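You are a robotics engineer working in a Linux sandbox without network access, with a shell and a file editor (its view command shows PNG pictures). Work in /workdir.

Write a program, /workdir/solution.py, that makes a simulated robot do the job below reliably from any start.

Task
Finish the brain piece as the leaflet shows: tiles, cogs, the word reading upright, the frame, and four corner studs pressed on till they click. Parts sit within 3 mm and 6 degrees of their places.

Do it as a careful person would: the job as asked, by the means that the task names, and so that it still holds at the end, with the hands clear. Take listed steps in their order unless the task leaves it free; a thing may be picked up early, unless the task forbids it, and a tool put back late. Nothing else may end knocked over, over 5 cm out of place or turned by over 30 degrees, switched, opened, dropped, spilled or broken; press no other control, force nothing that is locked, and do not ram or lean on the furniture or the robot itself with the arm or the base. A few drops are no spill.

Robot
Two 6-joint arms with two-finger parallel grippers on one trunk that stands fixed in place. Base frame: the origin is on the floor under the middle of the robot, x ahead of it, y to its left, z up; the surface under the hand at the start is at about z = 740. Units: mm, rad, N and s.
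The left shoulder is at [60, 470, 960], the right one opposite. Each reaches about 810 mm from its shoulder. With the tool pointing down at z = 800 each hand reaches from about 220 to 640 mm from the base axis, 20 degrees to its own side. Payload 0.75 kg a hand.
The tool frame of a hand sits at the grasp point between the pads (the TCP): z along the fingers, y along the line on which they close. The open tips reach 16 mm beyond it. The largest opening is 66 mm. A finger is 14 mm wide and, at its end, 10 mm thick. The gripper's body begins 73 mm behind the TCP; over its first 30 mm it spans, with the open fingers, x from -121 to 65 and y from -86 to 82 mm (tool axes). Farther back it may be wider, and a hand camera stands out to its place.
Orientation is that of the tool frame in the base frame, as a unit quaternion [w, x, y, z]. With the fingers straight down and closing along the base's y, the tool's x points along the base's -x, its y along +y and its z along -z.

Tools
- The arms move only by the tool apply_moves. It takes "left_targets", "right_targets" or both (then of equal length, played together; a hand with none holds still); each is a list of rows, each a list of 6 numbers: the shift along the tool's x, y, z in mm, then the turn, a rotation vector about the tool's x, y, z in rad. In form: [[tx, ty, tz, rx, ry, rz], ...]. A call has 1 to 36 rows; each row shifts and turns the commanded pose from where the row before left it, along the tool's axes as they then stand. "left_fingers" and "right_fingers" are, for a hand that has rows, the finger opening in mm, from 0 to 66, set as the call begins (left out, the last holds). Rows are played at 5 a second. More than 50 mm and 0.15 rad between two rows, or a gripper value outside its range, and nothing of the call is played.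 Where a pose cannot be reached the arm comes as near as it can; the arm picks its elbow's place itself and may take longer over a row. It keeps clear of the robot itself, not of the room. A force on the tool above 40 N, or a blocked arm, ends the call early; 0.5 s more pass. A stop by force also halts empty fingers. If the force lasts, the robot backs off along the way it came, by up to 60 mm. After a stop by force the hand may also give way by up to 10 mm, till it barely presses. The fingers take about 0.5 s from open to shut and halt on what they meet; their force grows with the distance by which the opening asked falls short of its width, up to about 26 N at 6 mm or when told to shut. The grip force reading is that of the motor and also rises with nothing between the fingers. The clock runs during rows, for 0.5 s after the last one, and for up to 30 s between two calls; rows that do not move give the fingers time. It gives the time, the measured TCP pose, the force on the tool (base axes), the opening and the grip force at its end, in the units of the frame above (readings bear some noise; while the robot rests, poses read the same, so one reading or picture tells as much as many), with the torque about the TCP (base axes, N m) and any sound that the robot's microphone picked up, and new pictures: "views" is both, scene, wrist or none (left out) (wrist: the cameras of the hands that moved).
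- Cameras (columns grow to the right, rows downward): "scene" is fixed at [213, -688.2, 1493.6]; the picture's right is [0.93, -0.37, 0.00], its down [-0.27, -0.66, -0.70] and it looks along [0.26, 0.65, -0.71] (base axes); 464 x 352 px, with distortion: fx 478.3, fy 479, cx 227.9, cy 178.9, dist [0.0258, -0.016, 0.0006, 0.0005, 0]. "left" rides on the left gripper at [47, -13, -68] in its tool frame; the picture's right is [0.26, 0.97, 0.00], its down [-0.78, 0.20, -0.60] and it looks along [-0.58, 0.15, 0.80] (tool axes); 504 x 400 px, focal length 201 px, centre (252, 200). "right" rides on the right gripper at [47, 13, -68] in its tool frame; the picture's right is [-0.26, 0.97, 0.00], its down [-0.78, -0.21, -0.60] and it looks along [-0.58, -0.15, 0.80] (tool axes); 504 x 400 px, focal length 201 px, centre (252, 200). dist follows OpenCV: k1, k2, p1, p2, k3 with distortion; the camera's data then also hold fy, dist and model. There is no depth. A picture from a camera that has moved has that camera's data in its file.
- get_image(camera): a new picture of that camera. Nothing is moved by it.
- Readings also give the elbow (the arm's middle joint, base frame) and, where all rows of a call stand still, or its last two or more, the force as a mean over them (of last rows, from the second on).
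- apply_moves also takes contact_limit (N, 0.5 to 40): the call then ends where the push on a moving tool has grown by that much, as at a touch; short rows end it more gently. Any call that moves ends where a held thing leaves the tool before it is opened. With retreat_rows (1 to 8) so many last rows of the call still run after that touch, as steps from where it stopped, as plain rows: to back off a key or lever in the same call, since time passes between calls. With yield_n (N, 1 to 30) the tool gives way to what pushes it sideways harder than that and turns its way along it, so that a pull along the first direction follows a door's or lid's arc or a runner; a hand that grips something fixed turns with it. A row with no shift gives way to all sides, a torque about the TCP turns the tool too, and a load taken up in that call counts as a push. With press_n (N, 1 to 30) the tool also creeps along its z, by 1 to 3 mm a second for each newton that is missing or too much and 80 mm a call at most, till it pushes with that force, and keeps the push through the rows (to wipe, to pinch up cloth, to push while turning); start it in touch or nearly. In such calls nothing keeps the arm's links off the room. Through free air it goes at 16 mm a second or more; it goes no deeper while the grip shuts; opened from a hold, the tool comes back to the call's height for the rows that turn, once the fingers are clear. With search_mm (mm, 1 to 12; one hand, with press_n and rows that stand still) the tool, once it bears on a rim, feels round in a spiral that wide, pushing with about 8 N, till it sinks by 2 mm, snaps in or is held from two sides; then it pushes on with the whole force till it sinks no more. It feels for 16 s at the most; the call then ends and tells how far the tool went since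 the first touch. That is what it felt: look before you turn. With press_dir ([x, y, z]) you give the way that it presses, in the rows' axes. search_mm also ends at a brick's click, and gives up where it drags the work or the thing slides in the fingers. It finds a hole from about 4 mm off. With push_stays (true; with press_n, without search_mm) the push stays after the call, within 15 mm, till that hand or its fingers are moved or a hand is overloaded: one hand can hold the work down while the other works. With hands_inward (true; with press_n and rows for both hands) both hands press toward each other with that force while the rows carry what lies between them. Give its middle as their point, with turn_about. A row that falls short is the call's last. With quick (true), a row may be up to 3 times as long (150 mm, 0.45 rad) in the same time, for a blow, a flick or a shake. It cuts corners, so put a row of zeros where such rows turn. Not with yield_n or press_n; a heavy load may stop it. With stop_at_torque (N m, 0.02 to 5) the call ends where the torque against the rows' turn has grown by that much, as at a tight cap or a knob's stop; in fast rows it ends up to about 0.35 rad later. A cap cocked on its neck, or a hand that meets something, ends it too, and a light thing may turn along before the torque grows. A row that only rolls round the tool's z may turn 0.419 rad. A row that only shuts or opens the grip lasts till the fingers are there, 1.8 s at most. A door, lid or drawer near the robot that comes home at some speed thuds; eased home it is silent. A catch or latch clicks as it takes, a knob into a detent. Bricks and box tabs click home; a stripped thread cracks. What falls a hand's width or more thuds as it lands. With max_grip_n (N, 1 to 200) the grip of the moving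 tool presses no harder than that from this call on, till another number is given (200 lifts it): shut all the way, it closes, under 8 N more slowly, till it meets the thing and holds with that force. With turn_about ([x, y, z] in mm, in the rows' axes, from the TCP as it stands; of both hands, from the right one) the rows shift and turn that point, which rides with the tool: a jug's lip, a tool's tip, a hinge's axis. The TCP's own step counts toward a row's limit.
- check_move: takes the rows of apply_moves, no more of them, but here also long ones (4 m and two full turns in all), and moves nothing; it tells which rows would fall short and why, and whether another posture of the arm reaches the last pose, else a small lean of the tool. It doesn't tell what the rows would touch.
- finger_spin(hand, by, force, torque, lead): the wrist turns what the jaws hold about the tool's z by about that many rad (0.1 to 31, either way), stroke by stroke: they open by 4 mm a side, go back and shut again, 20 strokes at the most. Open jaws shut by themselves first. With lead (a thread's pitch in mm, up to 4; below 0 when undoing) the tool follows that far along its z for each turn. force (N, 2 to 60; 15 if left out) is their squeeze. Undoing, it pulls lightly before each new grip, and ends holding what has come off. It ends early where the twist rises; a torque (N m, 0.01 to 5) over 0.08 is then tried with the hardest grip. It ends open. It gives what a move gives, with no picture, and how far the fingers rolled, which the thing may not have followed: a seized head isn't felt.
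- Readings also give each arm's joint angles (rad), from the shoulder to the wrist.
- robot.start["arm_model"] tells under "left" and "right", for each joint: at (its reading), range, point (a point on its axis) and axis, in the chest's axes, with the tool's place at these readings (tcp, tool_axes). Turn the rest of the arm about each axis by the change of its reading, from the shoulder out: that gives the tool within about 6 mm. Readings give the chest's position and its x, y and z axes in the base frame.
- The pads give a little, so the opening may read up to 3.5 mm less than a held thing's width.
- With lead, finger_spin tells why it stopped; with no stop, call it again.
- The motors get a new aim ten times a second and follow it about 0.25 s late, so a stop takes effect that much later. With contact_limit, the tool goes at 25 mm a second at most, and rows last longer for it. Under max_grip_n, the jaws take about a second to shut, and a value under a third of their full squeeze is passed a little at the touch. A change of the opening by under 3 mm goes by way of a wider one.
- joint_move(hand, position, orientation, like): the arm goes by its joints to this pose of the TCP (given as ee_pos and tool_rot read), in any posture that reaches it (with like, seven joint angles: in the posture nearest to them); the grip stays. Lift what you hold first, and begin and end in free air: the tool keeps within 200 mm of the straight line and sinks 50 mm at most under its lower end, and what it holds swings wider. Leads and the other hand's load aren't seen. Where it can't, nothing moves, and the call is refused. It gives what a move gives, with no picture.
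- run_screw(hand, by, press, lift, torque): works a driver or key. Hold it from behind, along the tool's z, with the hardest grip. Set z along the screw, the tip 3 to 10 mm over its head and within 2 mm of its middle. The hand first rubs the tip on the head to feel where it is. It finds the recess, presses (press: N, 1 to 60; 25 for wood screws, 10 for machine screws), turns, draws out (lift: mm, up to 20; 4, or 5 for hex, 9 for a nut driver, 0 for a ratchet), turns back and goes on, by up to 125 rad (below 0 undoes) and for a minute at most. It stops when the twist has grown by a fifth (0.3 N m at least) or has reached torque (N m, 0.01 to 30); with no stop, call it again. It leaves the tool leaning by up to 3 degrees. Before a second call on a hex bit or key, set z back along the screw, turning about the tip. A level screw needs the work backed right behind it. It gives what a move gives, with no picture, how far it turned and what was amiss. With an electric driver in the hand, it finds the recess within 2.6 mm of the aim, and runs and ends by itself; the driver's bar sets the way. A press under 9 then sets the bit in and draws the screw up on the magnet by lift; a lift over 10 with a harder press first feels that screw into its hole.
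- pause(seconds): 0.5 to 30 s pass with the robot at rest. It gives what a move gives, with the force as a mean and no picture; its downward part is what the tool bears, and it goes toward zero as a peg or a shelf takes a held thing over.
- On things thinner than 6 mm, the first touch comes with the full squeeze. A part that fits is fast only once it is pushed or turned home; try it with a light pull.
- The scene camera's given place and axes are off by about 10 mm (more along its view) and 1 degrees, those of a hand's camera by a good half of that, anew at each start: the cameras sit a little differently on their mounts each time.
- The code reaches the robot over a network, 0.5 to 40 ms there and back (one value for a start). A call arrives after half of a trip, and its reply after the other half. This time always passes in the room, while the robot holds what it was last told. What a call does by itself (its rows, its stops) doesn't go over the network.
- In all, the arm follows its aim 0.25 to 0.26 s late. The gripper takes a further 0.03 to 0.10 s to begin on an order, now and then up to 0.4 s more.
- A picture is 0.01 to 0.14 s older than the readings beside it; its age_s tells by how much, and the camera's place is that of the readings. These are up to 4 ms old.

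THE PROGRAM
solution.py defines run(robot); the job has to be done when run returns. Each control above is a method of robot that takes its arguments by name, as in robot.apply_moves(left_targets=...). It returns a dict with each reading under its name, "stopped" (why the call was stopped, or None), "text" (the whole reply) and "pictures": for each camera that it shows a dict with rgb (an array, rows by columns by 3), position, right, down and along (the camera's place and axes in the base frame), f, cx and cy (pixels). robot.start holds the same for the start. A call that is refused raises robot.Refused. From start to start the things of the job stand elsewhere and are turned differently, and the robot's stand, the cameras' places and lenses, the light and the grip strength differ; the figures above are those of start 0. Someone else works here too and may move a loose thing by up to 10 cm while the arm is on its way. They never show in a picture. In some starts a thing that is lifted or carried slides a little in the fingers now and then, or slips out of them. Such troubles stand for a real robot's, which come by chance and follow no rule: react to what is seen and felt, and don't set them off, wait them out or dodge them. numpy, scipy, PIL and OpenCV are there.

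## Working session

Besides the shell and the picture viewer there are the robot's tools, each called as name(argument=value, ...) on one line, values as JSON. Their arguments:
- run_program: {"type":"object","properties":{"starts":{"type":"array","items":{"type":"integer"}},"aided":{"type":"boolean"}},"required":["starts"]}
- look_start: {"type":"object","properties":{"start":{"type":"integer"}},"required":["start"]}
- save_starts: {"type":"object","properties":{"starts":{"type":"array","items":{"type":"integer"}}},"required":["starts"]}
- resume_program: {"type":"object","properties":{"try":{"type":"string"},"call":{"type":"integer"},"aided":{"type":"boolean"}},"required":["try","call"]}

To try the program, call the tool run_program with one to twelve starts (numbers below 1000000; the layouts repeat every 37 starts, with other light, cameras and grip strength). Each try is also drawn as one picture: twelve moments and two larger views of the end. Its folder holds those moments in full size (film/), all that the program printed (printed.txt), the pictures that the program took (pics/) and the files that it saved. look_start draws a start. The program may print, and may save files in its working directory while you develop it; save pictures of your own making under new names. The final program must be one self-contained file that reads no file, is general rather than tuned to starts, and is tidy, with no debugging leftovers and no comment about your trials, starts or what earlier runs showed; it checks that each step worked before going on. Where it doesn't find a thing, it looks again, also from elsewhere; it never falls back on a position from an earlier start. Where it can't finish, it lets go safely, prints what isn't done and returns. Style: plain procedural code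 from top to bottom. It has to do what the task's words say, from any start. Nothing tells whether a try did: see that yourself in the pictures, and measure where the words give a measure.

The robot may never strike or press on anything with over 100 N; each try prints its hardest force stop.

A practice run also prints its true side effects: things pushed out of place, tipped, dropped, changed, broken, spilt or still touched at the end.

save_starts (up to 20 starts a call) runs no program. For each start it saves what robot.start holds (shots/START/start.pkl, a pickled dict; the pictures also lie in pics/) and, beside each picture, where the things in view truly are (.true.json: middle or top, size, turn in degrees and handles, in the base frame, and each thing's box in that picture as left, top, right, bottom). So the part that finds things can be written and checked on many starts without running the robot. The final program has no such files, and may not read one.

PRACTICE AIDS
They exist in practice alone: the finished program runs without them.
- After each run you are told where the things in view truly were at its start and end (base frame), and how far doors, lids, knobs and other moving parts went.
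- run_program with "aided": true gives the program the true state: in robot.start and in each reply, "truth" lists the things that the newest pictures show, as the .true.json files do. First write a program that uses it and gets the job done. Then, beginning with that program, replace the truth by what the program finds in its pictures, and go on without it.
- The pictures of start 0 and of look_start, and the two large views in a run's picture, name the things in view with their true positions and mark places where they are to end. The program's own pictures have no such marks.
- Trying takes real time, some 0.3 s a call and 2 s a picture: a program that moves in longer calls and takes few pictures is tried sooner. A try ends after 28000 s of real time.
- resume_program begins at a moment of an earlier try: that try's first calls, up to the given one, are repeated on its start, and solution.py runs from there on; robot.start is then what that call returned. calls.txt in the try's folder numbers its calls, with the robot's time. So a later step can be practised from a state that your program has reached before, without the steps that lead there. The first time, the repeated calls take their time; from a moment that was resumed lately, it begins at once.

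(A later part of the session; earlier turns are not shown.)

View /workdir/dev/m_scene0.png

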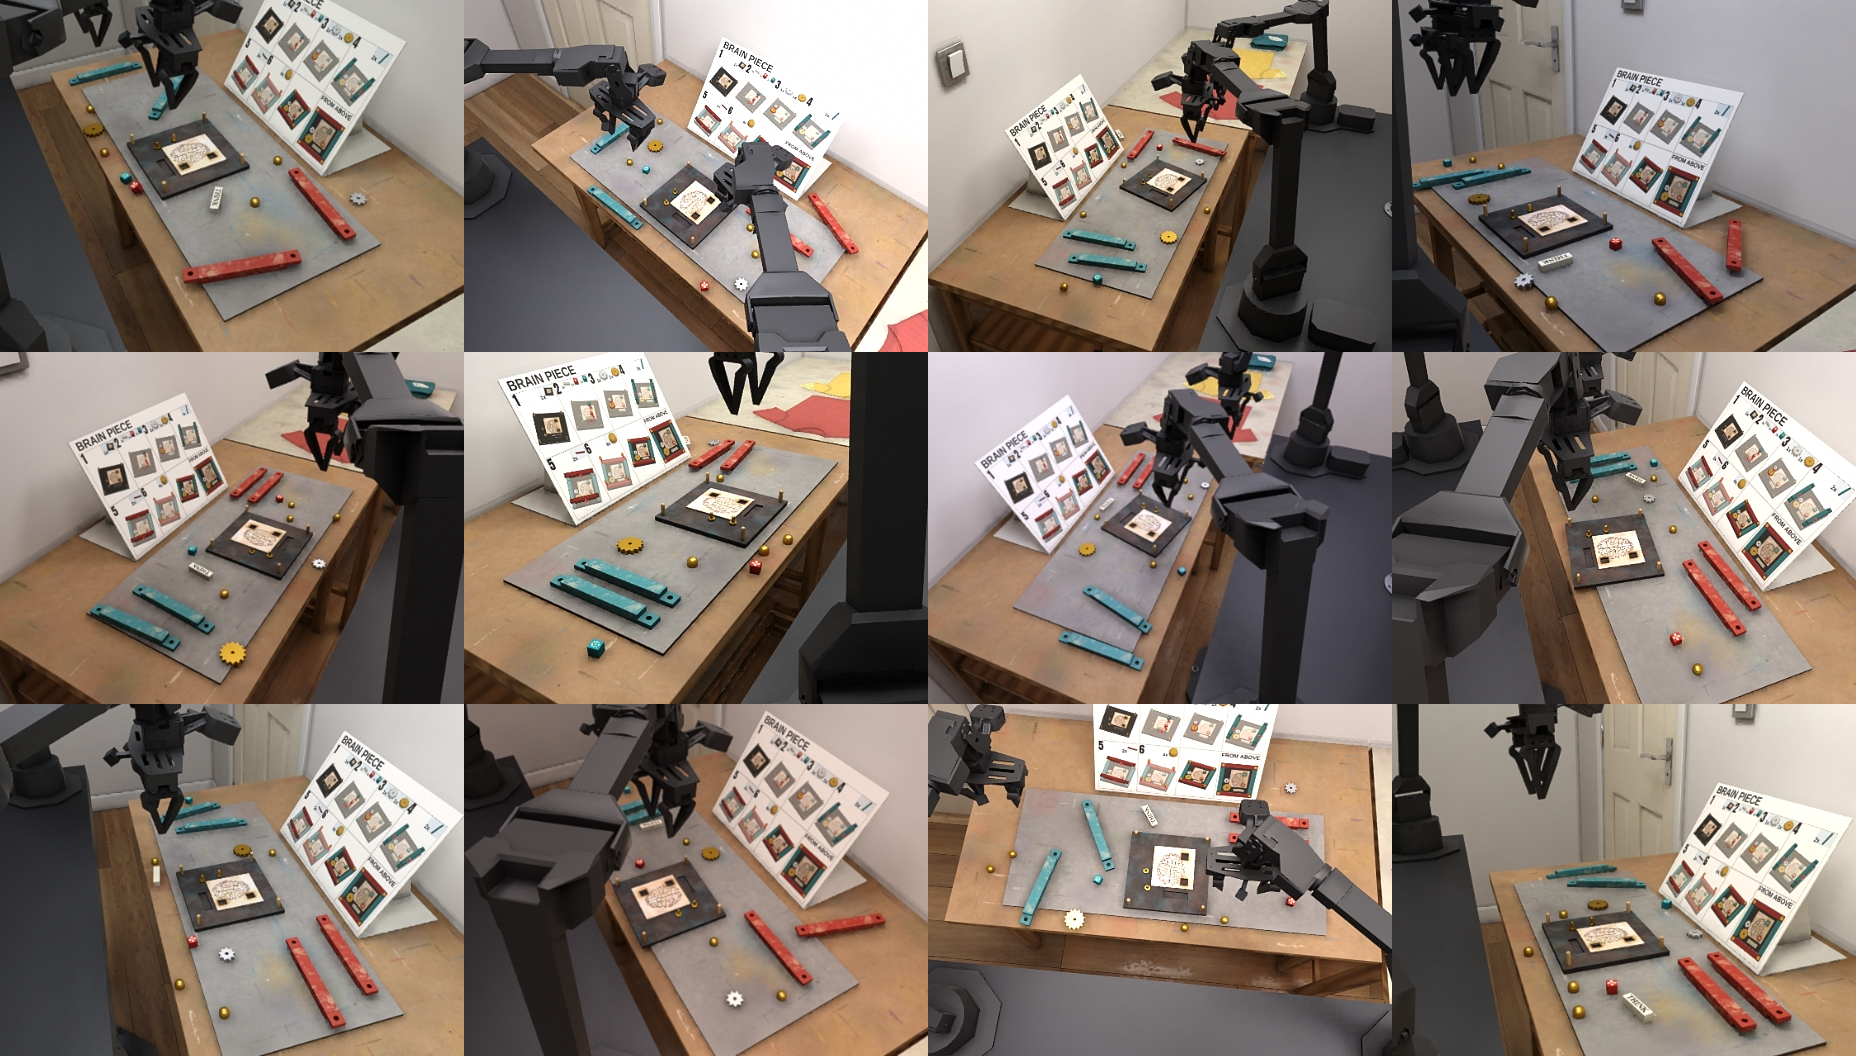

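```bash
cd /workdir && cat > dev/truth_tab.py <<'E'
import json,pickle,sys
import numpy as np
A={}
for s in range(37):
    T={}
    for c in ['scene','left','right']:
        t=json.load(open(f'shots/{s}/pics/000_{c}.true.json'))['things']
        for th in t:
            if 'size' not in th or 'centre' not in th: 
                print('ODD',s,th); continue
            key=(th['name'],tuple(th['centre']))
            if key not in T: T[key]=th
    st=pickle.load(open(f'shots/{s}/start.pkl','rb'))
    A[s]=list(T.values())
    pan=[t for t in A[s] if 'panel' in t['name']][0]; bd=[t for t in A[s] if 'board' in t['name']][0]
    print(s,'L',np.round(st['left_ee_pos']),'R',np.round(st['right_ee_pos']),'pan',pan['centre'][:2],pan['yaw'],pan['size'],'bd',bd['centre'],bd['yaw'],bd['size'],len(A[s]), [ (t['name'][:9],t['tilt']) for t in A[s] if t['tilt']>0])
pickle.dump(A,open('dev/truth0.pkl','wb'))
import collections
S=collections.defaultdict(set)
for s in A:
    for t in A[s]: S[t['name']].add(tuple(t['size']))
print(dict(S))
E
python3 dev/truth_tab.py
```

```text
0 L [ 338.  104. 1014.] R [ 395. -243. 1049.] pan [452.0, -50.0] -90.0 [200.0, 200.0, 36.0] bd [492.0, -50.0, 743.0] -90.0 [780.0, 320.0, 6.0] 15 [('red flowe', 90), ('teal fram', 6), ('corner st', 24)]
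1 L [338. 105. 994.] R [ 370. -195. 1018.] pan [452.0, -50.0] -90.0 [200.0, 200.0, 36.0] bd [492.0, -50.0, 743.0] -90.0 [780.0, 320.0, 6.0] 15 [('red flowe', 25), ('corner st', 23)]
2 L [ 329.  132. 1051.] R [ 386. -159.  980.] pan [452.0, 50.0] -90.0 [200.0, 200.0, 36.0] bd [492.0, 50.0, 743.0] -90.0 [780.0, 320.0, 6.0] 15 [('red frame', 6)]
3 L [ 319.  155. 1055.] R [ 340. -100. 1022.] pan [462.0, -8.0] 164.0 [200.0, 200.0, 36.0] bd [492.0, 50.0, 743.0] -90.0 [780.0, 320.0, 6.0] 15 [('corner st', 90)]
4 L [ 323.  146. 1024.] R [ 271. -103. 1076.] pan [446.0, 19.0] -90.0 [200.0, 200.0, 36.0] bd [486.0, 19.0, 743.0] -90.0 [780.0, 320.0, 6.0] 15 [('small cog', 14), ('red frame', 3), ('corner st', 26)]
5 L [ 281.   74. 1081.] R [ 270. -106. 1061.] pan [452.0, -50.0] -90.0 [200.0, 200.0, 36.0] bd [492.0, -50.0, 743.0] -90.0 [780.0, 320.0, 6.0] 15 [('corner st', 27)]
ODD 6 {'name': 'red t-shirt', 'centre': [462.0, -800.0, 742.0], 'corners': [[304.0, -1000.0, 742.0], [605.0, -1010.0, 743.0], [696.0, -707.0, 743.0], [236.0, -691.0, 743.0]], 'top_z': 748.0, 'box': [289, 43, 386, 86]}
ODD 6 {'name': 'red t-shirt', 'centre': [462.0, -800.0, 742.0], 'corners': [[304.0, -1000.0, 742.0], [605.0, -1010.0, 743.0], [696.0, -707.0, 743.0], [236.0, -691.0, 743.0]], 'top_z': 748.0}
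ODD 6 {'name': 'red t-shirt', 'centre': [462.0, -800.0, 742.0], 'corners': [[304.0, -1000.0, 742.0], [605.0, -1010.0, 743.0], [696.0, -707.0, 743.0], [236.0, -691.0, 743.0]], 'top_z': 748.0, 'box': [92, 6, 320, 237]}
6 L [ 336.  110. 1035.] R [ 313. -733. 1065.] pan [452.0, -50.0] -90.0 [200.0, 200.0, 36.0] bd [492.0, -50.0, 743.0] -90.0 [780.0, 320.0, 6.0] 15 []
7 L [ 339.  103. 1022.] R [ 267. -114. 1074.] pan [459.0, -57.0] 77.0 [200.0, 200.0, 36.0] bd [492.0, -50.0, 743.0] -90.0 [780.0, 320.0, 6.0] 15 []
8 L [ 401.  250. 1013.] R [ 282.  -67. 1063.] pan [400.0, 60.0] -98.0 [200.0, 200.0, 36.0] bd [492.0, 50.0, 743.0] -90.0 [780.0, 320.0, 6.0] 16 []
9 L [335. 114. 984.] R [ 310. -173. 1078.] pan [452.0, 0.0] -90.0 [200.0, 200.0, 36.0] bd [492.0, 0.0, 743.0] -90.0 [780.0, 320.0, 6.0] 15 [('word bloc', 90)]
10 L [ 337.  108. 1018.] R [ 312. -166. 1066.] pan [353.0, -75.0] 87.0 [200.0, 200.0, 36.0] bd [424.0, -58.0, 743.0] -89.0 [780.0, 320.0, 6.0] 16 [('red frame', 3)]
11 L [ 461.  386. 1045.] R [ 346.  -77. 1001.] pan [452.0, 50.0] -90.0 [200.0, 200.0, 36.0] bd [492.0, 50.0, 743.0] -90.0 [780.0, 320.0, 6.0] 15 [('large cog', 8)]
12 L [ 324.  145. 1062.] R [ 275.  -90. 1068.] pan [402.0, 0.0] -90.0 [200.0, 200.0, 36.0] bd [442.0, 0.0, 743.0] -90.0 [780.0, 320.0, 6.0] 15 [('teal fram', 9)]
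13 L [ 330.  129. 1056.] R [ 372. -190.  988.] pan [452.0, -50.0] -90.0 [200.0, 200.0, 36.0] bd [492.0, -50.0, 743.0] -90.0 [780.0, 320.0, 6.0] 16 [('teal fram', 3), ('red frame', 3)]
14 L [ 358.  216. 1034.] R [ 282.  -69. 1038.] pan [452.0, 100.0] -90.0 [200.0, 200.0, 36.0] bd [492.0, 100.0, 743.0] -90.0 [780.0, 320.0, 6.0] 15 [('small cog', 14)]
15 L [392. 209. 991.] R [ 316. -160. 1063.] pan [502.0, 0.0] -90.0 [200.0, 200.0, 36.0] bd [542.0, 0.0, 743.0] -90.0 [780.0, 320.0, 6.0] 15 [('small cog', 19), ('word bloc', 7), ('teal fram', 3)]
16 L [ 368.  198. 1012.] R [ 385. -164.  979.] pan [414.0, 25.0] -178.0 [200.0, 200.0, 36.0] bd [492.0, -50.0, 743.0] -90.0 [780.0, 320.0, 6.0] 16 []
17 L [413. 228. 986.] R [ 273.  -97. 1060.] pan [402.0, 0.0] -90.0 [200.0, 200.0, 36.0] bd [442.0, 0.0, 743.0] -90.0 [780.0, 320.0, 6.0] 16 [('large cog', 8)]
18 L [ 308.  174. 1062.] R [ 335. -115. 1010.] pan [393.0, 25.0] 179.0 [200.0, 200.0, 36.0] bd [488.0, -54.0, 743.0] -90.0 [780.0, 320.0, 6.0] 15 [('large cog', 10), ('small cog', 22)]
19 L [ 331.  125. 1050.] R [ 403. -284. 1005.] pan [502.0, -50.0] -90.0 [200.0, 200.0, 36.0] bd [542.0, -50.0, 743.0] -90.0 [780.0, 320.0, 6.0] 15 [('small cog', 23), ('red frame', 4)]
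20 L [387. 156. 984.] R [ 264. -121. 1084.] pan [402.0, 0.0] -90.0 [200.0, 200.0, 36.0] bd [442.0, 0.0, 743.0] -90.0 [780.0, 320.0, 6.0] 16 [('red flowe', 27), ('large cog', 9)]
ODD 21 {'name': 'red t-shirt', 'centre': [462.0, -700.0, 742.0], 'corners': [[304.0, -900.0, 742.0], [605.0, -910.0, 743.0], [696.0, -607.0, 743.0], [236.0, -591.0, 743.0]], 'top_z': 748.0, 'box': [385, 312, 467, 349]}
ODD 21 {'name': 'red t-shirt', 'centre': [462.0, -700.0, 742.0], 'corners': [[304.0, -900.0, 742.0], [605.0, -910.0, 743.0], [696.0, -607.0, 743.0], [236.0, -591.0, 743.0]], 'top_z': 748.0}
ODD 21 {'name': 'red t-shirt', 'centre': [462.0, -700.0, 742.0], 'corners': [[304.0, -900.0, 742.0], [605.0, -910.0, 743.0], [696.0, -607.0, 743.0], [236.0, -591.0, 743.0]], 'top_z': 748.0, 'box': [161, 15, 378, 244]}
21 L [ 332.  124. 1047.] R [ 314. -731. 1059.] pan [452.0, 50.0] -90.0 [200.0, 200.0, 36.0] bd [492.0, 50.0, 743.0] -90.0 [780.0, 320.0, 6.0] 15 [('large cog', 8), ('red frame', 5)]
22 L [ 358.  269. 1036.] R [ 280.  -73. 1040.] pan [402.0, 47.0] -179.0 [200.0, 200.0, 36.0] bd [471.0, 31.0, 743.0] -89.0 [780.0, 320.0, 6.0] 15 []
23 L [ 346.   76. 1017.] R [ 436. -334.  996.] pan [402.0, -100.0] -90.0 [200.0, 200.0, 36.0] bd [442.0, -100.0, 743.0] -90.0 [780.0, 320.0, 6.0] 16 [('red frame', 3)]
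24 L [ 391.  243. 1029.] R [ 283.  -63. 1080.] pan [463.0, 90.0] -179.0 [200.0, 200.0, 36.0] bd [492.0, 50.0, 743.0] -90.0 [780.0, 320.0, 6.0] 15 [('red frame', 3), ('corner st', 28)]
25 L [340.  98. 992.] R [ 423. -230.  987.] pan [452.0, -50.0] -90.0 [200.0, 200.0, 36.0] bd [492.0, -50.0, 743.0] -90.0 [780.0, 320.0, 6.0] 16 []
26 L [ 341.   95. 1037.] R [ 263. -123. 1076.] pan [452.0, -50.0] -90.0 [200.0, 200.0, 36.0] bd [492.0, -50.0, 743.0] -90.0 [780.0, 320.0, 6.0] 15 [('red frame', 3)]
27 L [330. 127. 996.] R [ 358. -216. 1052.] pan [452.0, -100.0] -90.0 [200.0, 200.0, 36.0] bd [492.0, -100.0, 743.0] -90.0 [780.0, 320.0, 6.0] 15 []
28 L [372. 191. 991.] R [ 344.  -86. 1030.] pan [452.0, 50.0] -90.0 [200.0, 200.0, 36.0] bd [492.0, 50.0, 743.0] -90.0 [780.0, 320.0, 6.0] 16 [('corner st', 180)]
29 L [ 392.  209. 1012.] R [ 346.  -78. 1003.] pan [391.0, 0.0] 94.0 [200.0, 200.0, 36.0] bd [492.0, 50.0, 743.0] -90.0 [780.0, 320.0, 6.0] 16 [('teal fram', 6), ('corner st', 28)]
30 L [ 268.  111. 1079.] R [ 430. -237.  997.] pan [360.0, -69.0] -4.0 [200.0, 200.0, 36.0] bd [428.0, -99.0, 743.0] -92.0 [780.0, 320.0, 6.0] 16 [('teal fram', 8), ('red frame', 3), ('corner st', 180)]
31 L [ 281.   75. 1073.] R [ 341. -242. 1007.] pan [391.0, -138.0] -1.0 [200.0, 200.0, 36.0] bd [492.0, -150.0, 743.0] -90.0 [780.0, 320.0, 6.0] 15 []
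32 L [ 332.  122. 1010.] R [ 383. -245.  987.] pan [452.0, -50.0] -90.0 [200.0, 200.0, 36.0] bd [492.0, -50.0, 743.0] -90.0 [780.0, 320.0, 6.0] 16 []
33 L [ 310.  170. 1053.] R [ 332. -124. 1049.] pan [402.0, 0.0] -90.0 [200.0, 200.0, 36.0] bd [442.0, 0.0, 743.0] -90.0 [780.0, 320.0, 6.0] 15 [('red frame', 5)]
34 L [ 335.  116. 1052.] R [ 374. -186. 1022.] pan [452.0, -50.0] -90.0 [200.0, 200.0, 36.0] bd [492.0, -50.0, 743.0] -90.0 [780.0, 320.0, 6.0] 16 []
35 L [337. 109. 992.] R [ 352. -226. 1060.] pan [444.0, -133.0] 175.0 [200.0, 200.0, 36.0] bd [492.0, -100.0, 743.0] -90.0 [780.0, 320.0, 6.0] 15 [('large cog', 12)]
36 L [ 268.  110. 1075.] R [ 328. -133. 1042.] pan [402.0, 0.0] -90.0 [200.0, 200.0, 36.0] bd [442.0, 0.0, 743.0] -90.0 [780.0, 320.0, 6.0] 15 [('teal fram', 3), ('teal fram', 4)]
{'mounted brain panel': {(200.0, 200.0, 36.0)}, 'teal flower tile': {(17.0, 17.0, 17.0)}, 'red flower tile': {(17.0, 17.0, 17.0)}, 'large cog': {(47.0, 47.0, 9.0)}, 'small cog': {(31.0, 31.0, 9.0)}, 'word block': {(60.0, 16.0, 15.0)}, 'teal frame bar': {(200.0, 24.0, 18.0)}, 'red frame bar': {(200.0, 24.0, 18.0)}, 'corner stud': {(19.0, 19.0, 16.0)}, 'gray project board': {(780.0, 320.0, 6.0)}, 'brain piece leaflet': {(420.0, 193.0, 265.0)}}
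```

```bash
cd /workdir && cat > dev/plotlay.py <<'E'
import pickle, numpy as np, cv2
A=pickle.load(open('dev/truth0.pkl','rb'))
col={'red':(40,40,220),'tea':(160,160,20),'lar':(0,190,230),'sma':(255,255,255),'wor':(200,230,240),'cor':(0,140,200),'mou':(50,50,50),'gra':(150,150,150),'bra':(230,230,255)}
tiles=[]
sc=0.36
def P(x,y): return (int((620-y)*sc),int((900-x)*sc))
for s in range(37):
    im=np.full((int(680*sc),int(1240*sc),3),(90,130,170),np.uint8)
    order=sorted(A[s],key=lambda t:-t['size'][0]*t['size'][1])
    for t in order:
        a=np.radians(t['yaw']);u=np.array([np.cos(a),np.sin(a)]);v=np.array([-u[1],u[0]]);c=np.array(t['centre'][:2])
        pts=np.array([P(*(c+i*u*t['size'][0]/2+j*v*t['size'][1]/2)) for i,j in[(1,1),(1,-1),(-1,-1),(-1,1)]])
        cv2.fillPoly(im,[pts],col[t['name'][:3]])
        if 'panel' in t['name']: cv2.line(im,P(*c),P(*(c-v*100)),(255,255,255),2)
        if t['tilt']>0: cv2.putText(im,str(t['tilt']),P(*c),0,0.4,(0,255,0),1)
    for sy in (470,-470):
        cv2.circle(im,P(60,sy),int(680*sc),(0,0,0),1)
    cv2.putText(im,str(s),(3,15),0,0.6,(255,255,255),2)
    tiles.append(im)
while len(tiles)<40: tiles.append(tiles[0]*0)
for k in range(2):
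    cv2.imwrite(f'dev/lay{k}.png',np.vstack([np.hstack(tiles[k*20+r*4:k*20+r*4+4]) for r in range(5)]))
for s in A:
    for t in A[s]:
        if 'leaf' in t['name']: print(s,t['centre'],t['yaw'],t['foot_top_z'])
E
python3 dev/plotlay.py
```

```text
8 [762.0, 50.0, 873.0] -90.0 [740.0, 1005.0]
10 [714.0, -33.0, 873.0] -91.0 [740.0, 1005.0]
13 [764.0, -64.0, 873.0] -90.0 [740.0, 1005.0]
16 [762.0, -50.0, 873.0] -90.0 [740.0, 1005.0]
17 [712.0, 0.0, 873.0] -90.0 [740.0, 1005.0]
20 [712.0, 0.0, 873.0] -90.0 [740.0, 1005.0]
23 [712.0, -100.0, 873.0] -90.0 [740.0, 1005.0]
25 [762.0, -50.0, 873.0] -90.0 [740.0, 1005.0]
28 [762.0, 50.0, 873.0] -90.0 [740.0, 1005.0]
29 [762.0, 50.0, 873.0] -90.0 [740.0, 1005.0]
30 [712.0, -100.0, 873.0] -90.0 [740.0, 1005.0]
32 [767.0, -52.0, 873.0] -91.0 [740.0, 1005.0]
34 [762.0, -50.0, 873.0] -90.0 [740.0, 1005.0]
```

View /workdir/dev/lay0.png

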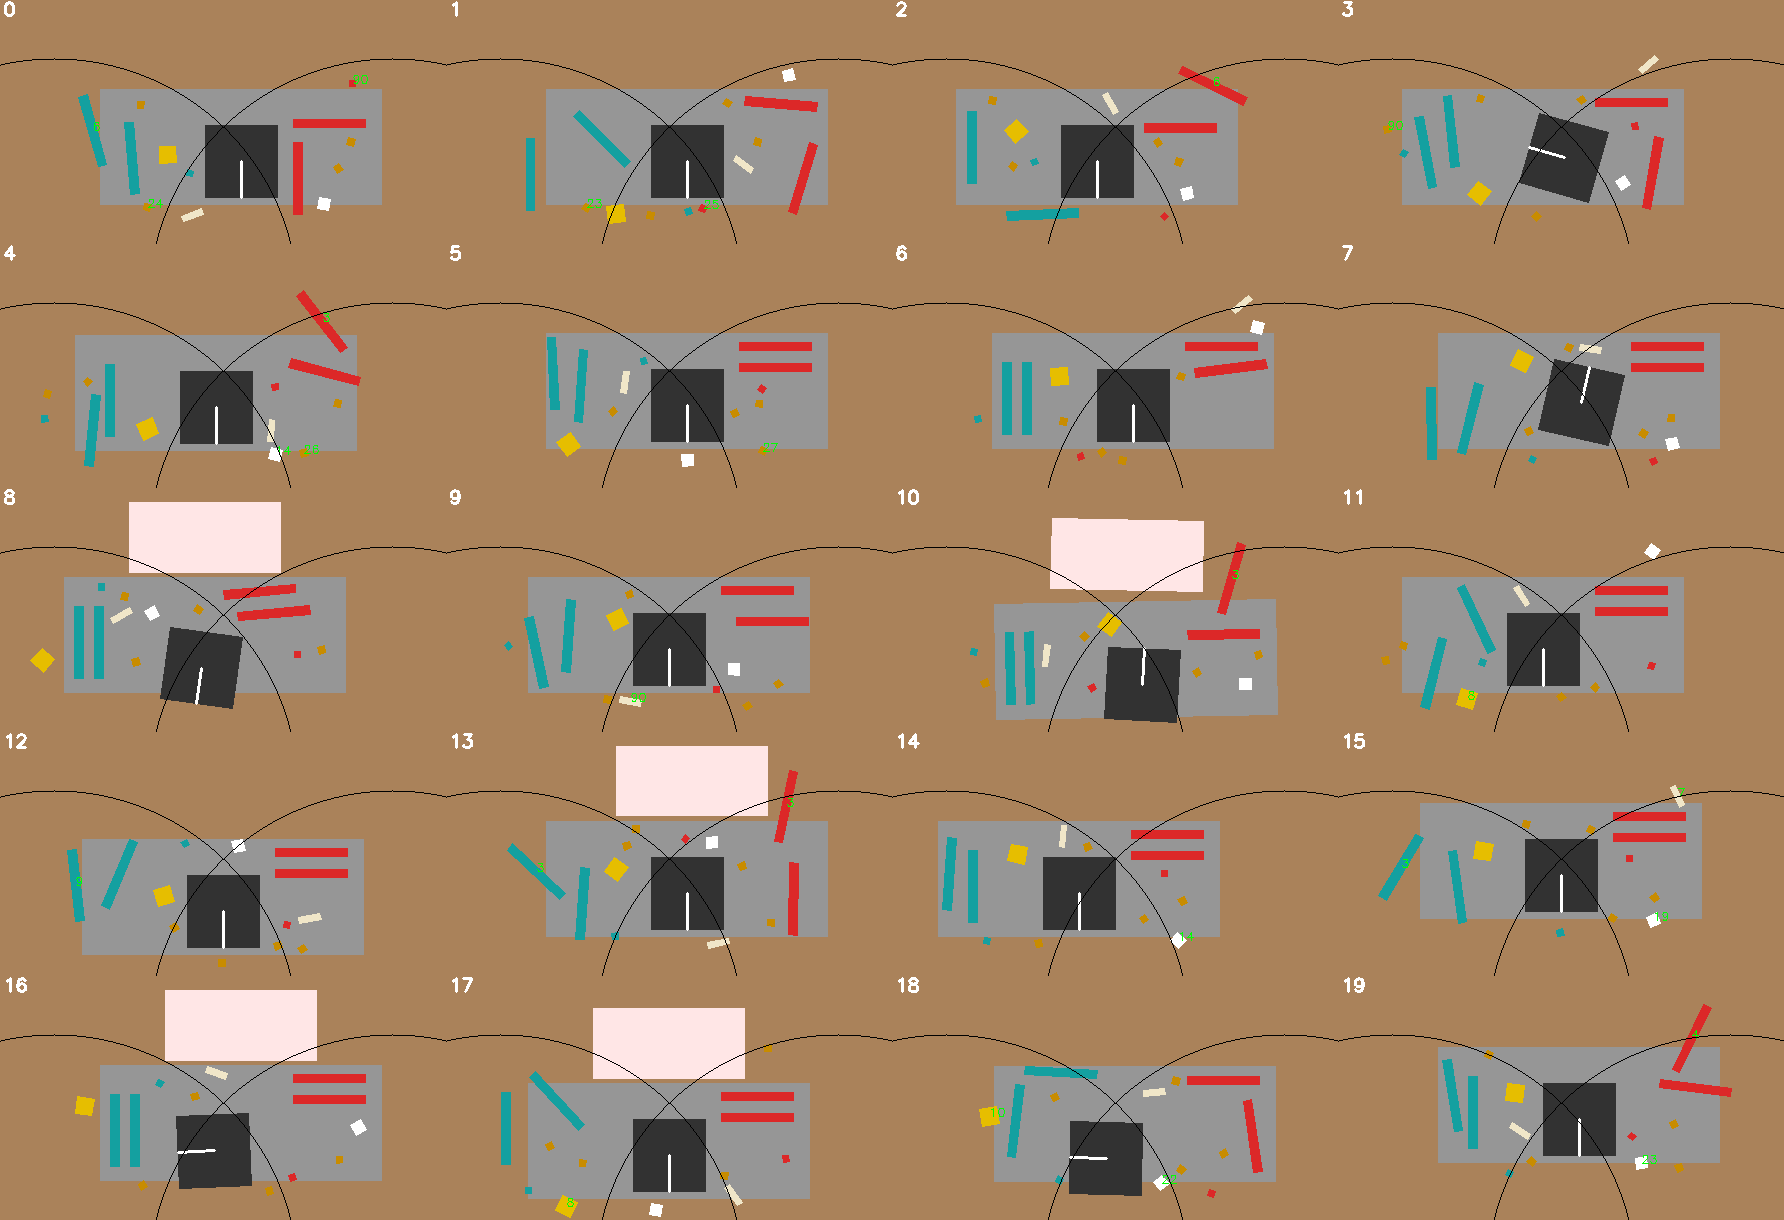

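View /workdir/dev/lay1.png

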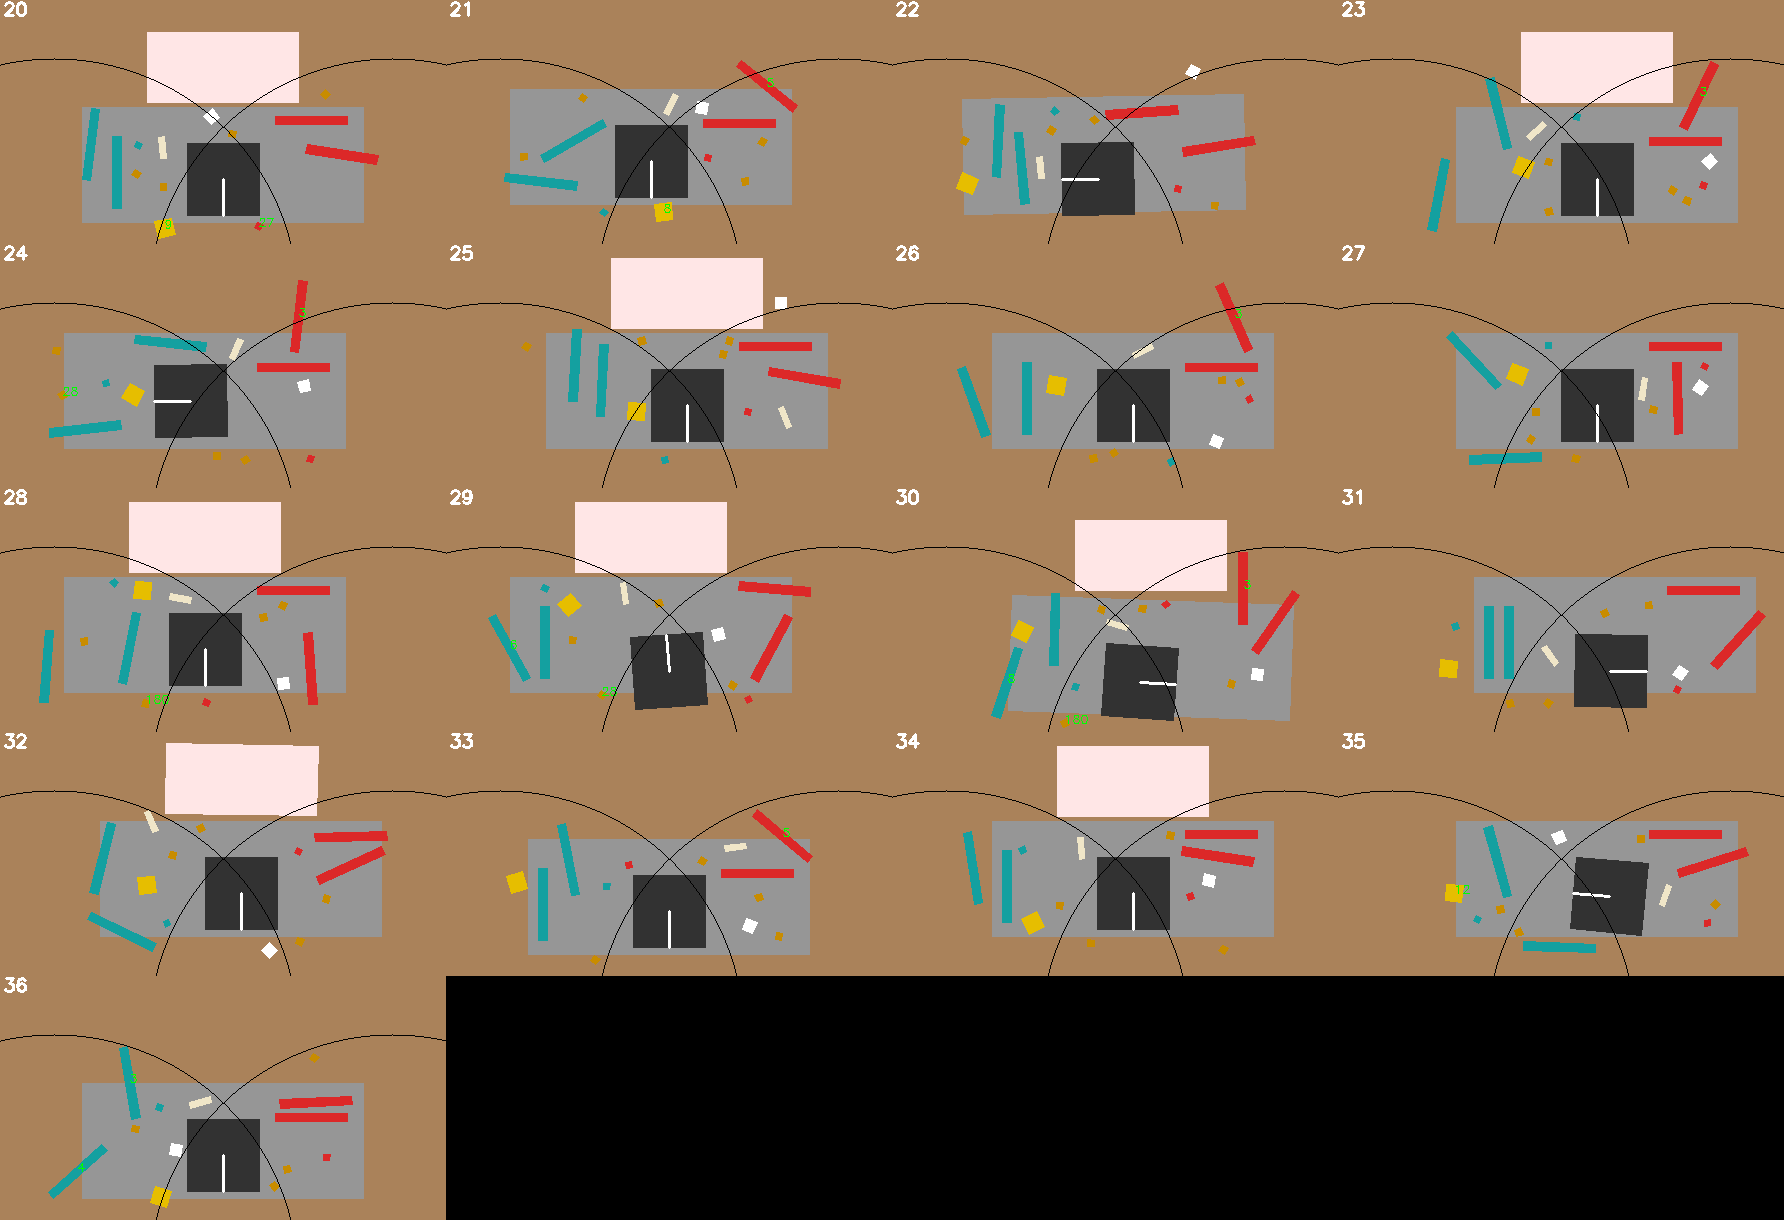

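look_start(start=28)

```text
time: 0.0
left_ee_pos: [372.1, 190.8, 991.2]
left_tool_rot: [-0.004, 0.001, 1.0, 0.004]
left_force: [0.3, 0.3, -0.5]
left_moment: [-0.04, -0.06, 0.01]
left_width: 65.7
left_grasp_force: 0.0
left_joint angles: [0.73, 0.225, 0.0, 1.506, 0.0, 1.422, 0.728]
left_elbow: [151.7, 386.6, 1239.8]
right_ee_pos: [343.8, -85.7, 1029.7]
right_tool_rot: [-0.004, 0.0, 1.0, -0.005]
right_force: [0.8, -0.1, 0.3]
right_moment: [-0.03, 0.02, 0.02]
right_width: 65.8
right_grasp_force: 0.1
right_joint angles: [0.934, 0.438, 0.0, 1.056, 0.002, 1.662, 0.934]
right_elbow: [167.1, -323.5, 1208.2]
chest position: [-0.3, 0.1, 959.9]
chest axes: [[1.0, 0.0, 0.0], [0.0, 1.0, 0.0], [0.0, 0.0, 1.0]]
pictures: runs/003_start28/pics/000_scene.png, runs/003_start28/pics/000_right.png, runs/003_start28/pics/000_left.png
```

```bash
cd /workdir && ls -R runs | head -30; python3 -c "
import cv2, numpy as np
ims=[cv2.imread(f'runs/003_start28/pics/000_{c}.png') for c in ['scene','left','right']]
print([i.shape for i in ims])
ims=[cv2.resize(i,(1008,800),interpolation=cv2.INTER_CUBIC) for i in ims]
cv2.imwrite('dev/a.png',np.hstack(ims[:2]))
"; python3 -c "
import pickle
for s in range(0,37,3):
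    st=pickle.load(open(f'shots/{s}/start.pkl','rb'))
    print(s,[(c,p['rgb'].shape[:2],p['f'],p['cx'],p['cy'],p.get('dist')) for c,p in st['pictures'].items()])
"
```

```text
runs:
003_start28

runs/003_start28:
pics

runs/003_start28/pics:
000_left.json
000_left.png
000_right.json
000_right.png
000_scene.json
000_scene.png
[(352, 464, 3), (400, 504, 3), (400, 504, 3)]
0 [('scene', (352, 464), 478.3, 227.9, 178.9, array([ 0.0258, -0.016 ,  0.0006,  0.0005,  0.    ])), ('right', (400, 504), 201.3, 252.0, 200.0, None), ('left', (400, 504), 201.3, 252.0, 200.0, None)]
3 [('scene', (352, 464), 478.3, 227.9, 178.9, array([ 0.0258, -0.016 ,  0.0006,  0.0005,  0.    ])), ('right', (400, 504), 201.3, 252.0, 200.0, None), ('left', (400, 504), 201.3, 252.0, 200.0, None)]
6 [('scene', (352, 464), 478.3, 227.9, 178.9, array([ 0.0258, -0.016 ,  0.0006,  0.0005,  0.    ])), ('right', (400, 504), 201.3, 252.0, 200.0, None), ('left', (400, 504), 201.3, 252.0, 200.0, None)]
9 [('scene', (352, 464), 427.5, 227.9, 178.9, array([ 0.0258, -0.016 ,  0.0006,  0.0005,  0.    ])), ('right', (400, 504), 201.3, 252.0, 200.0, None), ('left', (400, 504), 201.3, 252.0, 200.0, None)]
12 [('scene', (352, 464), 478.3, 227.9, 178.9, array([ 0.0258, -0.016 ,  0.0006,  0.0005,  0.    ])), ('right', (400, 504), 201.3, 252.0, 200.0, None), ('left', (400, 504), 201.3, 252.0, 200.0, None)]
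15 [('scene', (352, 464), 445.6, 227.9, 178.9, array([ 0.0258, -0.016 ,  0.0006,  0.0005,  0.    ])), ('right', (400, 504), 201.3, 252.0, 200.0, None), ('left', (400, 504), 201.3, 252.0, 200.0, None)]
18 [('scene', (352, 464), 452.6, 227.9, 178.9, array([ 0.0258, -0.016 ,  0.0006,  0.0005,  0.    ])), ('right', (400, 504), 201.3, 252.0, 200.0, None), ('left', (400, 504), 201.3, 252.0, 200.0, None)]
21 [('scene', (352, 464), 478.3, 227.9, 178.9, array([ 0.0258, -0.016 ,  0.0006,  0.0005,  0.    ])), ('right', (400, 504), 201.3, 252.0, 200.0, None), ('left', (400, 504), 201.3, 252.0, 200.0, None)]
24 [('scene', (352, 464), 393.1, 227.9, 178.9, array([ 0.0258, -0.016 ,  0.0006,  0.0005,  0.    ])), ('right', (400, 504), 201.3, 252.0, 200.0, None), ('left', (400, 504), 201.3, 252.0, 200.0, None)]
27 [('scene', (352, 464), 478.3, 227.9, 178.9, array([ 0.0258, -0.016 ,  0.0006,  0.0005,  0.    ])), ('right', (400, 504), 201.3, 252.0, 200.0, None), ('left', (400, 504), 201.3, 252.0, 200.0, None)]
30 [('scene', (352, 464), 427.5, 227.9, 178.9, array([ 0.0258, -0.016 ,  0.0006,  0.0005,  0.    ])), ('right', (400, 504), 201.3, 252.0, 200.0, None), ('left', (400, 504), 201.3, 252.0, 200.0, None)]
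33 [('scene', (352, 464), 465.9, 227.9, 178.9, array([ 0.0258, -0.016 ,  0.0006,  0.0005,  0.    ])), ('right', (400, 504), 201.3, 252.0, 200.0, None), ('left', (400, 504), 201.3, 252.0, 200.0, None)]
36 [('scene', (352, 464), 384.7, 227.9, 178.9, array([ 0.0258, -0.016 ,  0.0006,  0.0005,  0.    ])), ('right', (400, 504), 201.3, 252.0, 200.0, None), ('left', (400, 504), 201.3, 252.0, 200.0, None)]
```

View /workdir/dev/a.png

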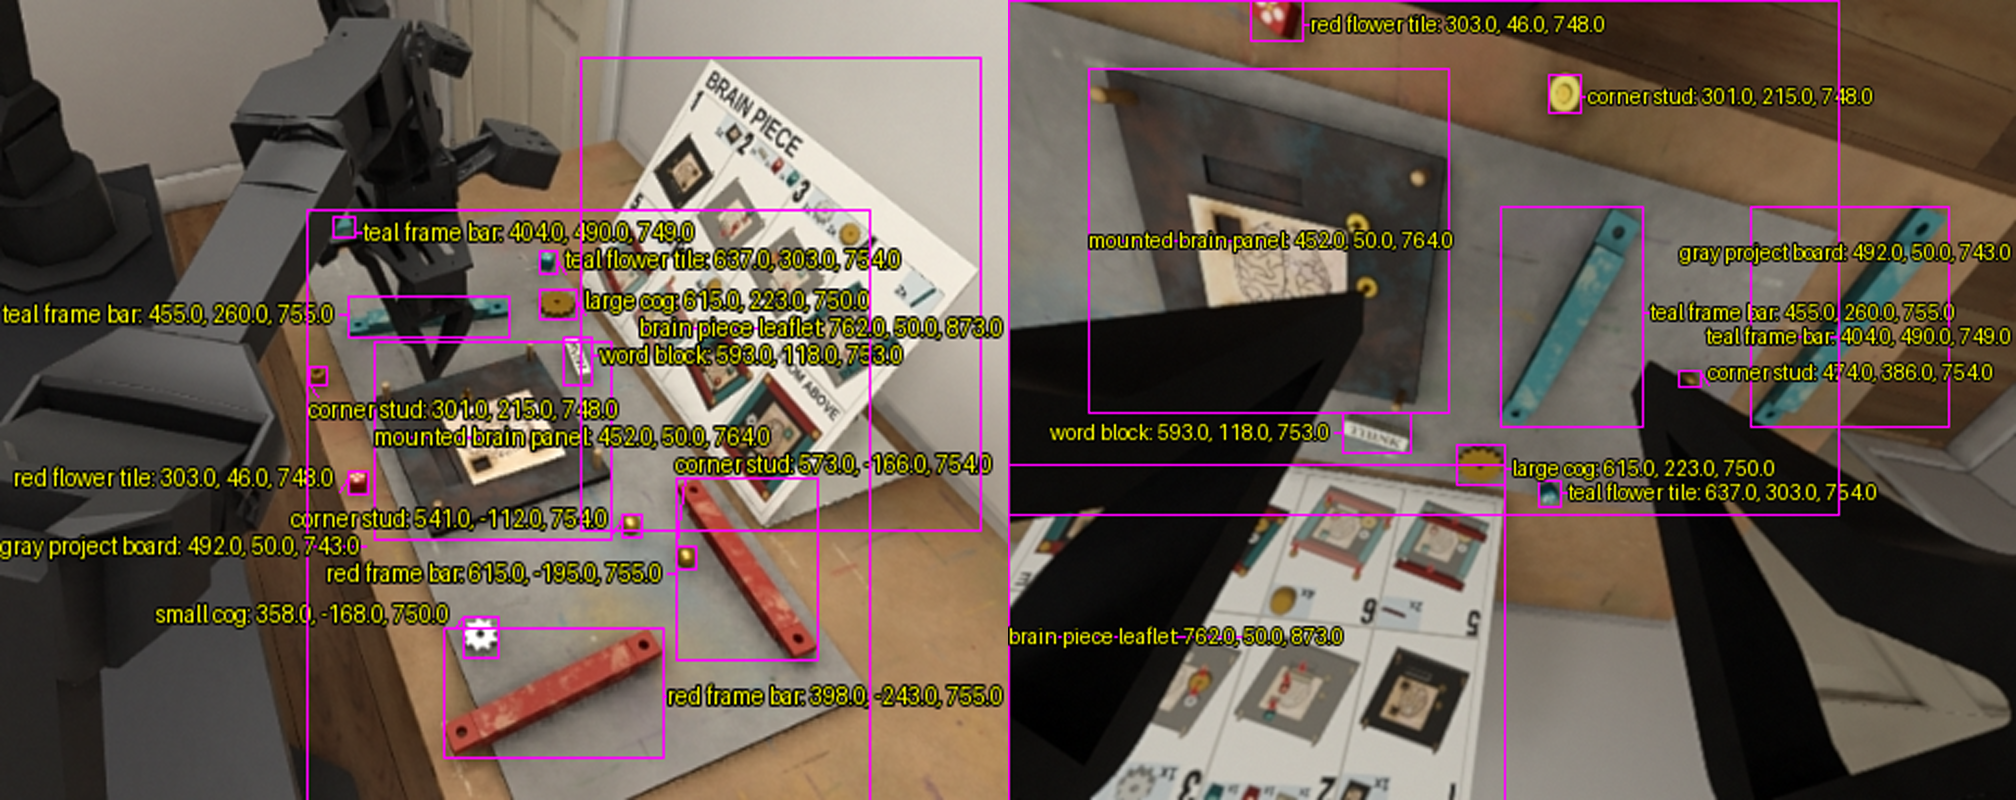

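```bash
cd /workdir && cat > solution.py <<'E'
import numpy as np, pickle, time, os, sys
from scipy.spatial.transform import Rotation as Rot
LOG=[]
def q2R(q): return Rot.from_quat([q[1],q[2],q[3],q[0]]).as_matrix()
def pose(r,h): return np.array(r[h+'_ee_pos'],float), q2R(r[h+'_tool_rot'])
R0=np.diag([-1.,1,-1])
def tool(yaw,lean): return Rot.from_euler('z',yaw,degrees=True).as_matrix()@Rot.from_euler('y',-lean,degrees=True).as_matrix()@R0
def rows(p0,Ra,p1,Rb,step=40,ang=0.13):
    rv=Rot.from_matrix(Ra.T@Rb).as_rotvec()
    n=max(1,int(np.ceil(max(np.linalg.norm(p1-p0)/step,np.linalg.norm(rv)/ang))))
    out=[];R=Ra
    for i in range(n):
        out.append([float(x) for x in list(R.T@(p1-p0)/n)+list(rv/n)]); R=R@Rot.from_rotvec(rv/n).as_matrix()
    return out
def run(robot):
    print(os.getcwd(), os.listdir('.'), os.path.exists('/workdir/dev'), os.cpu_count())
    r=robot.start; LOG.append(('start',{},r))
    cmd={h:pose(r,h) for h in('left','right')}
    def go(h,p,R,extra=0,**k):
        p=np.array(p,float)
        t=time.time()
        kw={h+'_targets':rows(*cmd[h],p,R)+[[0.]*6]*extra,**k}
        r=robot.apply_moves(**kw); cmd[h]=(p,R); LOG.append(('move',dict(kw,h=h,p=p,R=R),r))
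        pm,Rm=pose(r,h)
        print(len(LOG)-1,h,np.round(p),'err',np.round(pm-p,1),np.round(np.degrees(Rot.from_matrix(Rm@R.T).as_rotvec()),2),r['stopped'],'t',r['time'],'F',r[h+'_force'],'w',r[h+'_width'],r[h+'_grasp_force'],'real %.1f'%(time.time()-t))
        return r
    r=go('left',[380,330,1000],tool(0,0))
    print(r['text']); print(r.keys())
    for i in range(3): go('left',[380,330,1000],tool(0,0))
    for w in (66,40,24,17,0):
        r=go('left',[380,330,1000],tool(0,0),extra=3,left_fingers=w,views='wrist')
    print(r['text'])
    go('right',[400,-100,950],tool(0,0),views='wrist')
    go('right',[430,-60,880],tool(0,0),views='wrist')
    go('right',[430,-60,880],tool(45,15),views='wrist')
    go('right',[440,-50,840],tool(45,25),views='wrist')
    go('right',[440,-50,840],tool(0,10),views='wrist')
    go('right',[440,-50,840],tool(90,20),views='wrist')
    go('right',[470,-60,840],tool(20,10),views='wrist')
    go('right',[420,-30,830],tool(60,10),views='wrist')
    go('right',[400,-100,830],tool(0,-10),views='wrist')
    go('right',[400,-100,950],tool(0,0))
    go('right',[560,-100,960],tool(0,35),views='wrist')
    go('right',[620,-190,850],tool(0,35),views='wrist')
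    go('right',[630,-90,850],tool(10,40),views='wrist')
    go('right',[630,0,850],tool(20,45),views='wrist')
    go('right',[660,-50,950],tool(20,45),views='wrist')
    go('right',[660,-170,950],tool(0,40),views='wrist')
    r=go('right',[450,-250,950],tool(0,0),views='both')
    print(r['text'])
    c=robot.check_move(right_targets=[[-300,0,0,0,0,0]]); print(c)
    pickle.dump(LOG,open('log.pkl','wb'))
E
```

```text
(no output)
```

run_program(starts=[0], aided=true)

```text
start 0: the program ran to its end; ended at 40 s after 27 calls; force stops 0; side effects: none; picture: runs/004_start0/film.png
truly, at the start (base frame, mm): mounted brain panel middle [452.0, -50.0, 764.0], turned -90.0 degrees; teal flower tile middle [419.0, 92.0, 754.0], turned -106.0 degrees; red flower tile middle [669.0, -358.0, 749.0], turned 90.0 degrees; large cog middle [470.0, 154.0, 750.0], turned -178.0 degrees; small cog middle [333.0, -280.0, 750.0], turned -97.0 degrees; word block middle [302.0, 85.0, 747.0], turned -69.0 degrees; teal frame bar middle [460.0, 253.0, 755.0], turned -175.0 degrees; red frame bar middle [557.0, -295.0, 755.0], turned -90.0 degrees; teal frame bar middle [537.0, 362.0, 753.0], turned -164.0 degrees; red frame bar middle [405.0, -208.0, 755.0], turned 0.0 degrees; corner stud middle [324.0, 211.0, 751.0], turned 76.0 degrees; corner stud middle [608.0, 229.0, 754.0], turned -93.0 degrees; corner stud middle [505.0, -355.0, 754.0], turned 163.0 degrees; corner stud middle [432.0, -320.0, 754.0], turned 38.0 degrees; gray project board middle [492.0, -50.0, 743.0], turned -90.0 degrees
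truly, at the end (base frame, mm): mounted brain panel middle [452.0, -50.0, 764.0], turned -90.0 degrees; teal flower tile middle [419.0, 92.0, 754.0], turned -106.0 degrees; red flower tile middle [669.0, -358.0, 749.0], turned 90.0 degrees; large cog middle [470.0, 154.0, 750.0], turned -178.0 degrees; small cog middle [333.0, -280.0, 750.0], turned -97.0 degrees; teal frame bar middle [460.0, 253.0, 755.0], turned -175.0 degrees; red frame bar middle [557.0, -295.0, 755.0], turned -90.0 degrees; teal frame bar middle [537.0, 362.0, 753.0], turned -164.0 degrees; red frame bar middle [405.0, -208.0, 755.0], turned 0.0 degrees; corner stud middle [324.0, 211.0, 751.0], turned 76.0 degrees; corner stud middle [505.0, -355.0, 754.0], turned 163.0 degrees; corner stud middle [432.0, -320.0, 754.0], turned 38.0 degrees; gray project board middle [492.0, -50.0, 743.0], turned -90.0 degrees; brain piece leaflet middle [768.0, -44.0, 873.0], turned -91.0 degrees
z of: [2.443, -3.491]
chest position: [0.0, 0.1, 959.9]
chest axes: [[1.0, 0.0, 0.0], [0.0, 1.0, 0.0], [0.0, 0.0, 1.0]]
{'stopped': None, 'text': 'right hand would fall short: row 1 (row 1: the arm is stretched; short by 152.0 mm and 0.0 rad; no clear posture reaches the last pose from here)', 'right hand would fall short': 'row 1 (row 1: the arm is stretched; short by 152.0 mm and 0.0 rad; no clear posture reaches the last pose from here)', 'truth': [{'name': 'mounted brain panel', 'centre': [452.0, -50.0, 764.0], 'size': [200.0, 200.0, 36.0], 'yaw': -90.0, 'tilt': 0, 'foot_top_z': [746.0, 782.0]}, {'name': 'teal flower tile', 'centre': [419.0, 92.0, 754.0], 'size': [17.0, 17.0, 17.0], 'yaw': -106.0, 'tilt': 0, 'foot_top_z': [746.0, 763.0]}, {'name': 'red flower tile', 'centre': [669.0, -358.0, 749.0], 'size': [17.0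, 17.0, 17.0], 'yaw': 90.0, 'tilt': 90, 'foot_top_z': [740.0, 757.0]}, {'name': 'large cog', 'centre': [470.0, 154.0, 750.0], 'size': [47.0, 47.0, 9.0], 'yaw': -178.0, 'tilt': 0, 'foot_top_z': [746.0, 755.0]}, {'name': 'small cog', 'centre': [333.0, -280.0, 750.0], 'size': [31.0, 31.0, 9.0], 'yaw': -97.0, 'tilt': 0, 'foot_top_z': [746.0, 755.0]}, {'name': 'teal frame bar', 'centre': [460.0, 253.0, 755.0], 'size': [200.0, 24.0, 18.0], 'yaw': -175.0, 'tilt': 0, 'foot_top_z': [746.0, 764.0]}, {'name': 'red frame bar', 'centre': [557.0, -295.0, 755.0], 'size': [200.0, 24.0, 18.0], 'yaw': -90.0, 'tilt': 0, 'foot_top_z': [746.0, 764.0]}, {'name': 'teal frame bar', 'centre': [537.0, 362.0, 753.0], 'size': [200.0, 24.0, 18.0], 'yaw': -164.0, 'tilt': 6, 'foot_top_z': [740.0, 766.0]}, {'name': 'red frame bar', 'centre': [405.0, -208.0, 755.0], 'size': [200.0, 24.0, 18.0], 'yaw': 0.0, 'tilt': 0, 'foot_top_z': [746.0, 764.0]}, {'name': 'corner stud', 'centre': [324.0, 211.0, 751.0], 'size': [19.0, 19.0, 16.0], 'yaw': 76.0, 'tilt': 24, 'foot_top_z': [739.0, 763.0]}, {'name': 'corner stud', 'centre': [505.0, -355.0, 754.0], 'size': [19.0, 19.0, 16.0], 'yaw': 163.0, 'tilt': 0, 'foot_top_z': [746.0, 761.0]}, {'name': 'corner stud', 'centre': [432.0, -320.0, 754.0], 'size': [19.0, 19.0, 16.0], 'yaw': 38.0, 'tilt': 0, 'foot_top_z': [746.0, 761.0]}, {'name': 'gray project board', 'centre': [492.0, -50.0, 743.0], 'size': [780.0, 320.0, 6.0], 'yaw': -90.0, 'tilt': 0, 'foot_top_z': [740.0, 746.0]}, {'name': 'brain piece leaflet', 'centre': [768.0, -44.0, 873.0], 'size': [420.0, 193.0, 265.0], 'yaw': -91.0, 'tilt': 0, 'foot_top_z': [740.0, 1005.0]}], 'pictures': {}}
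```

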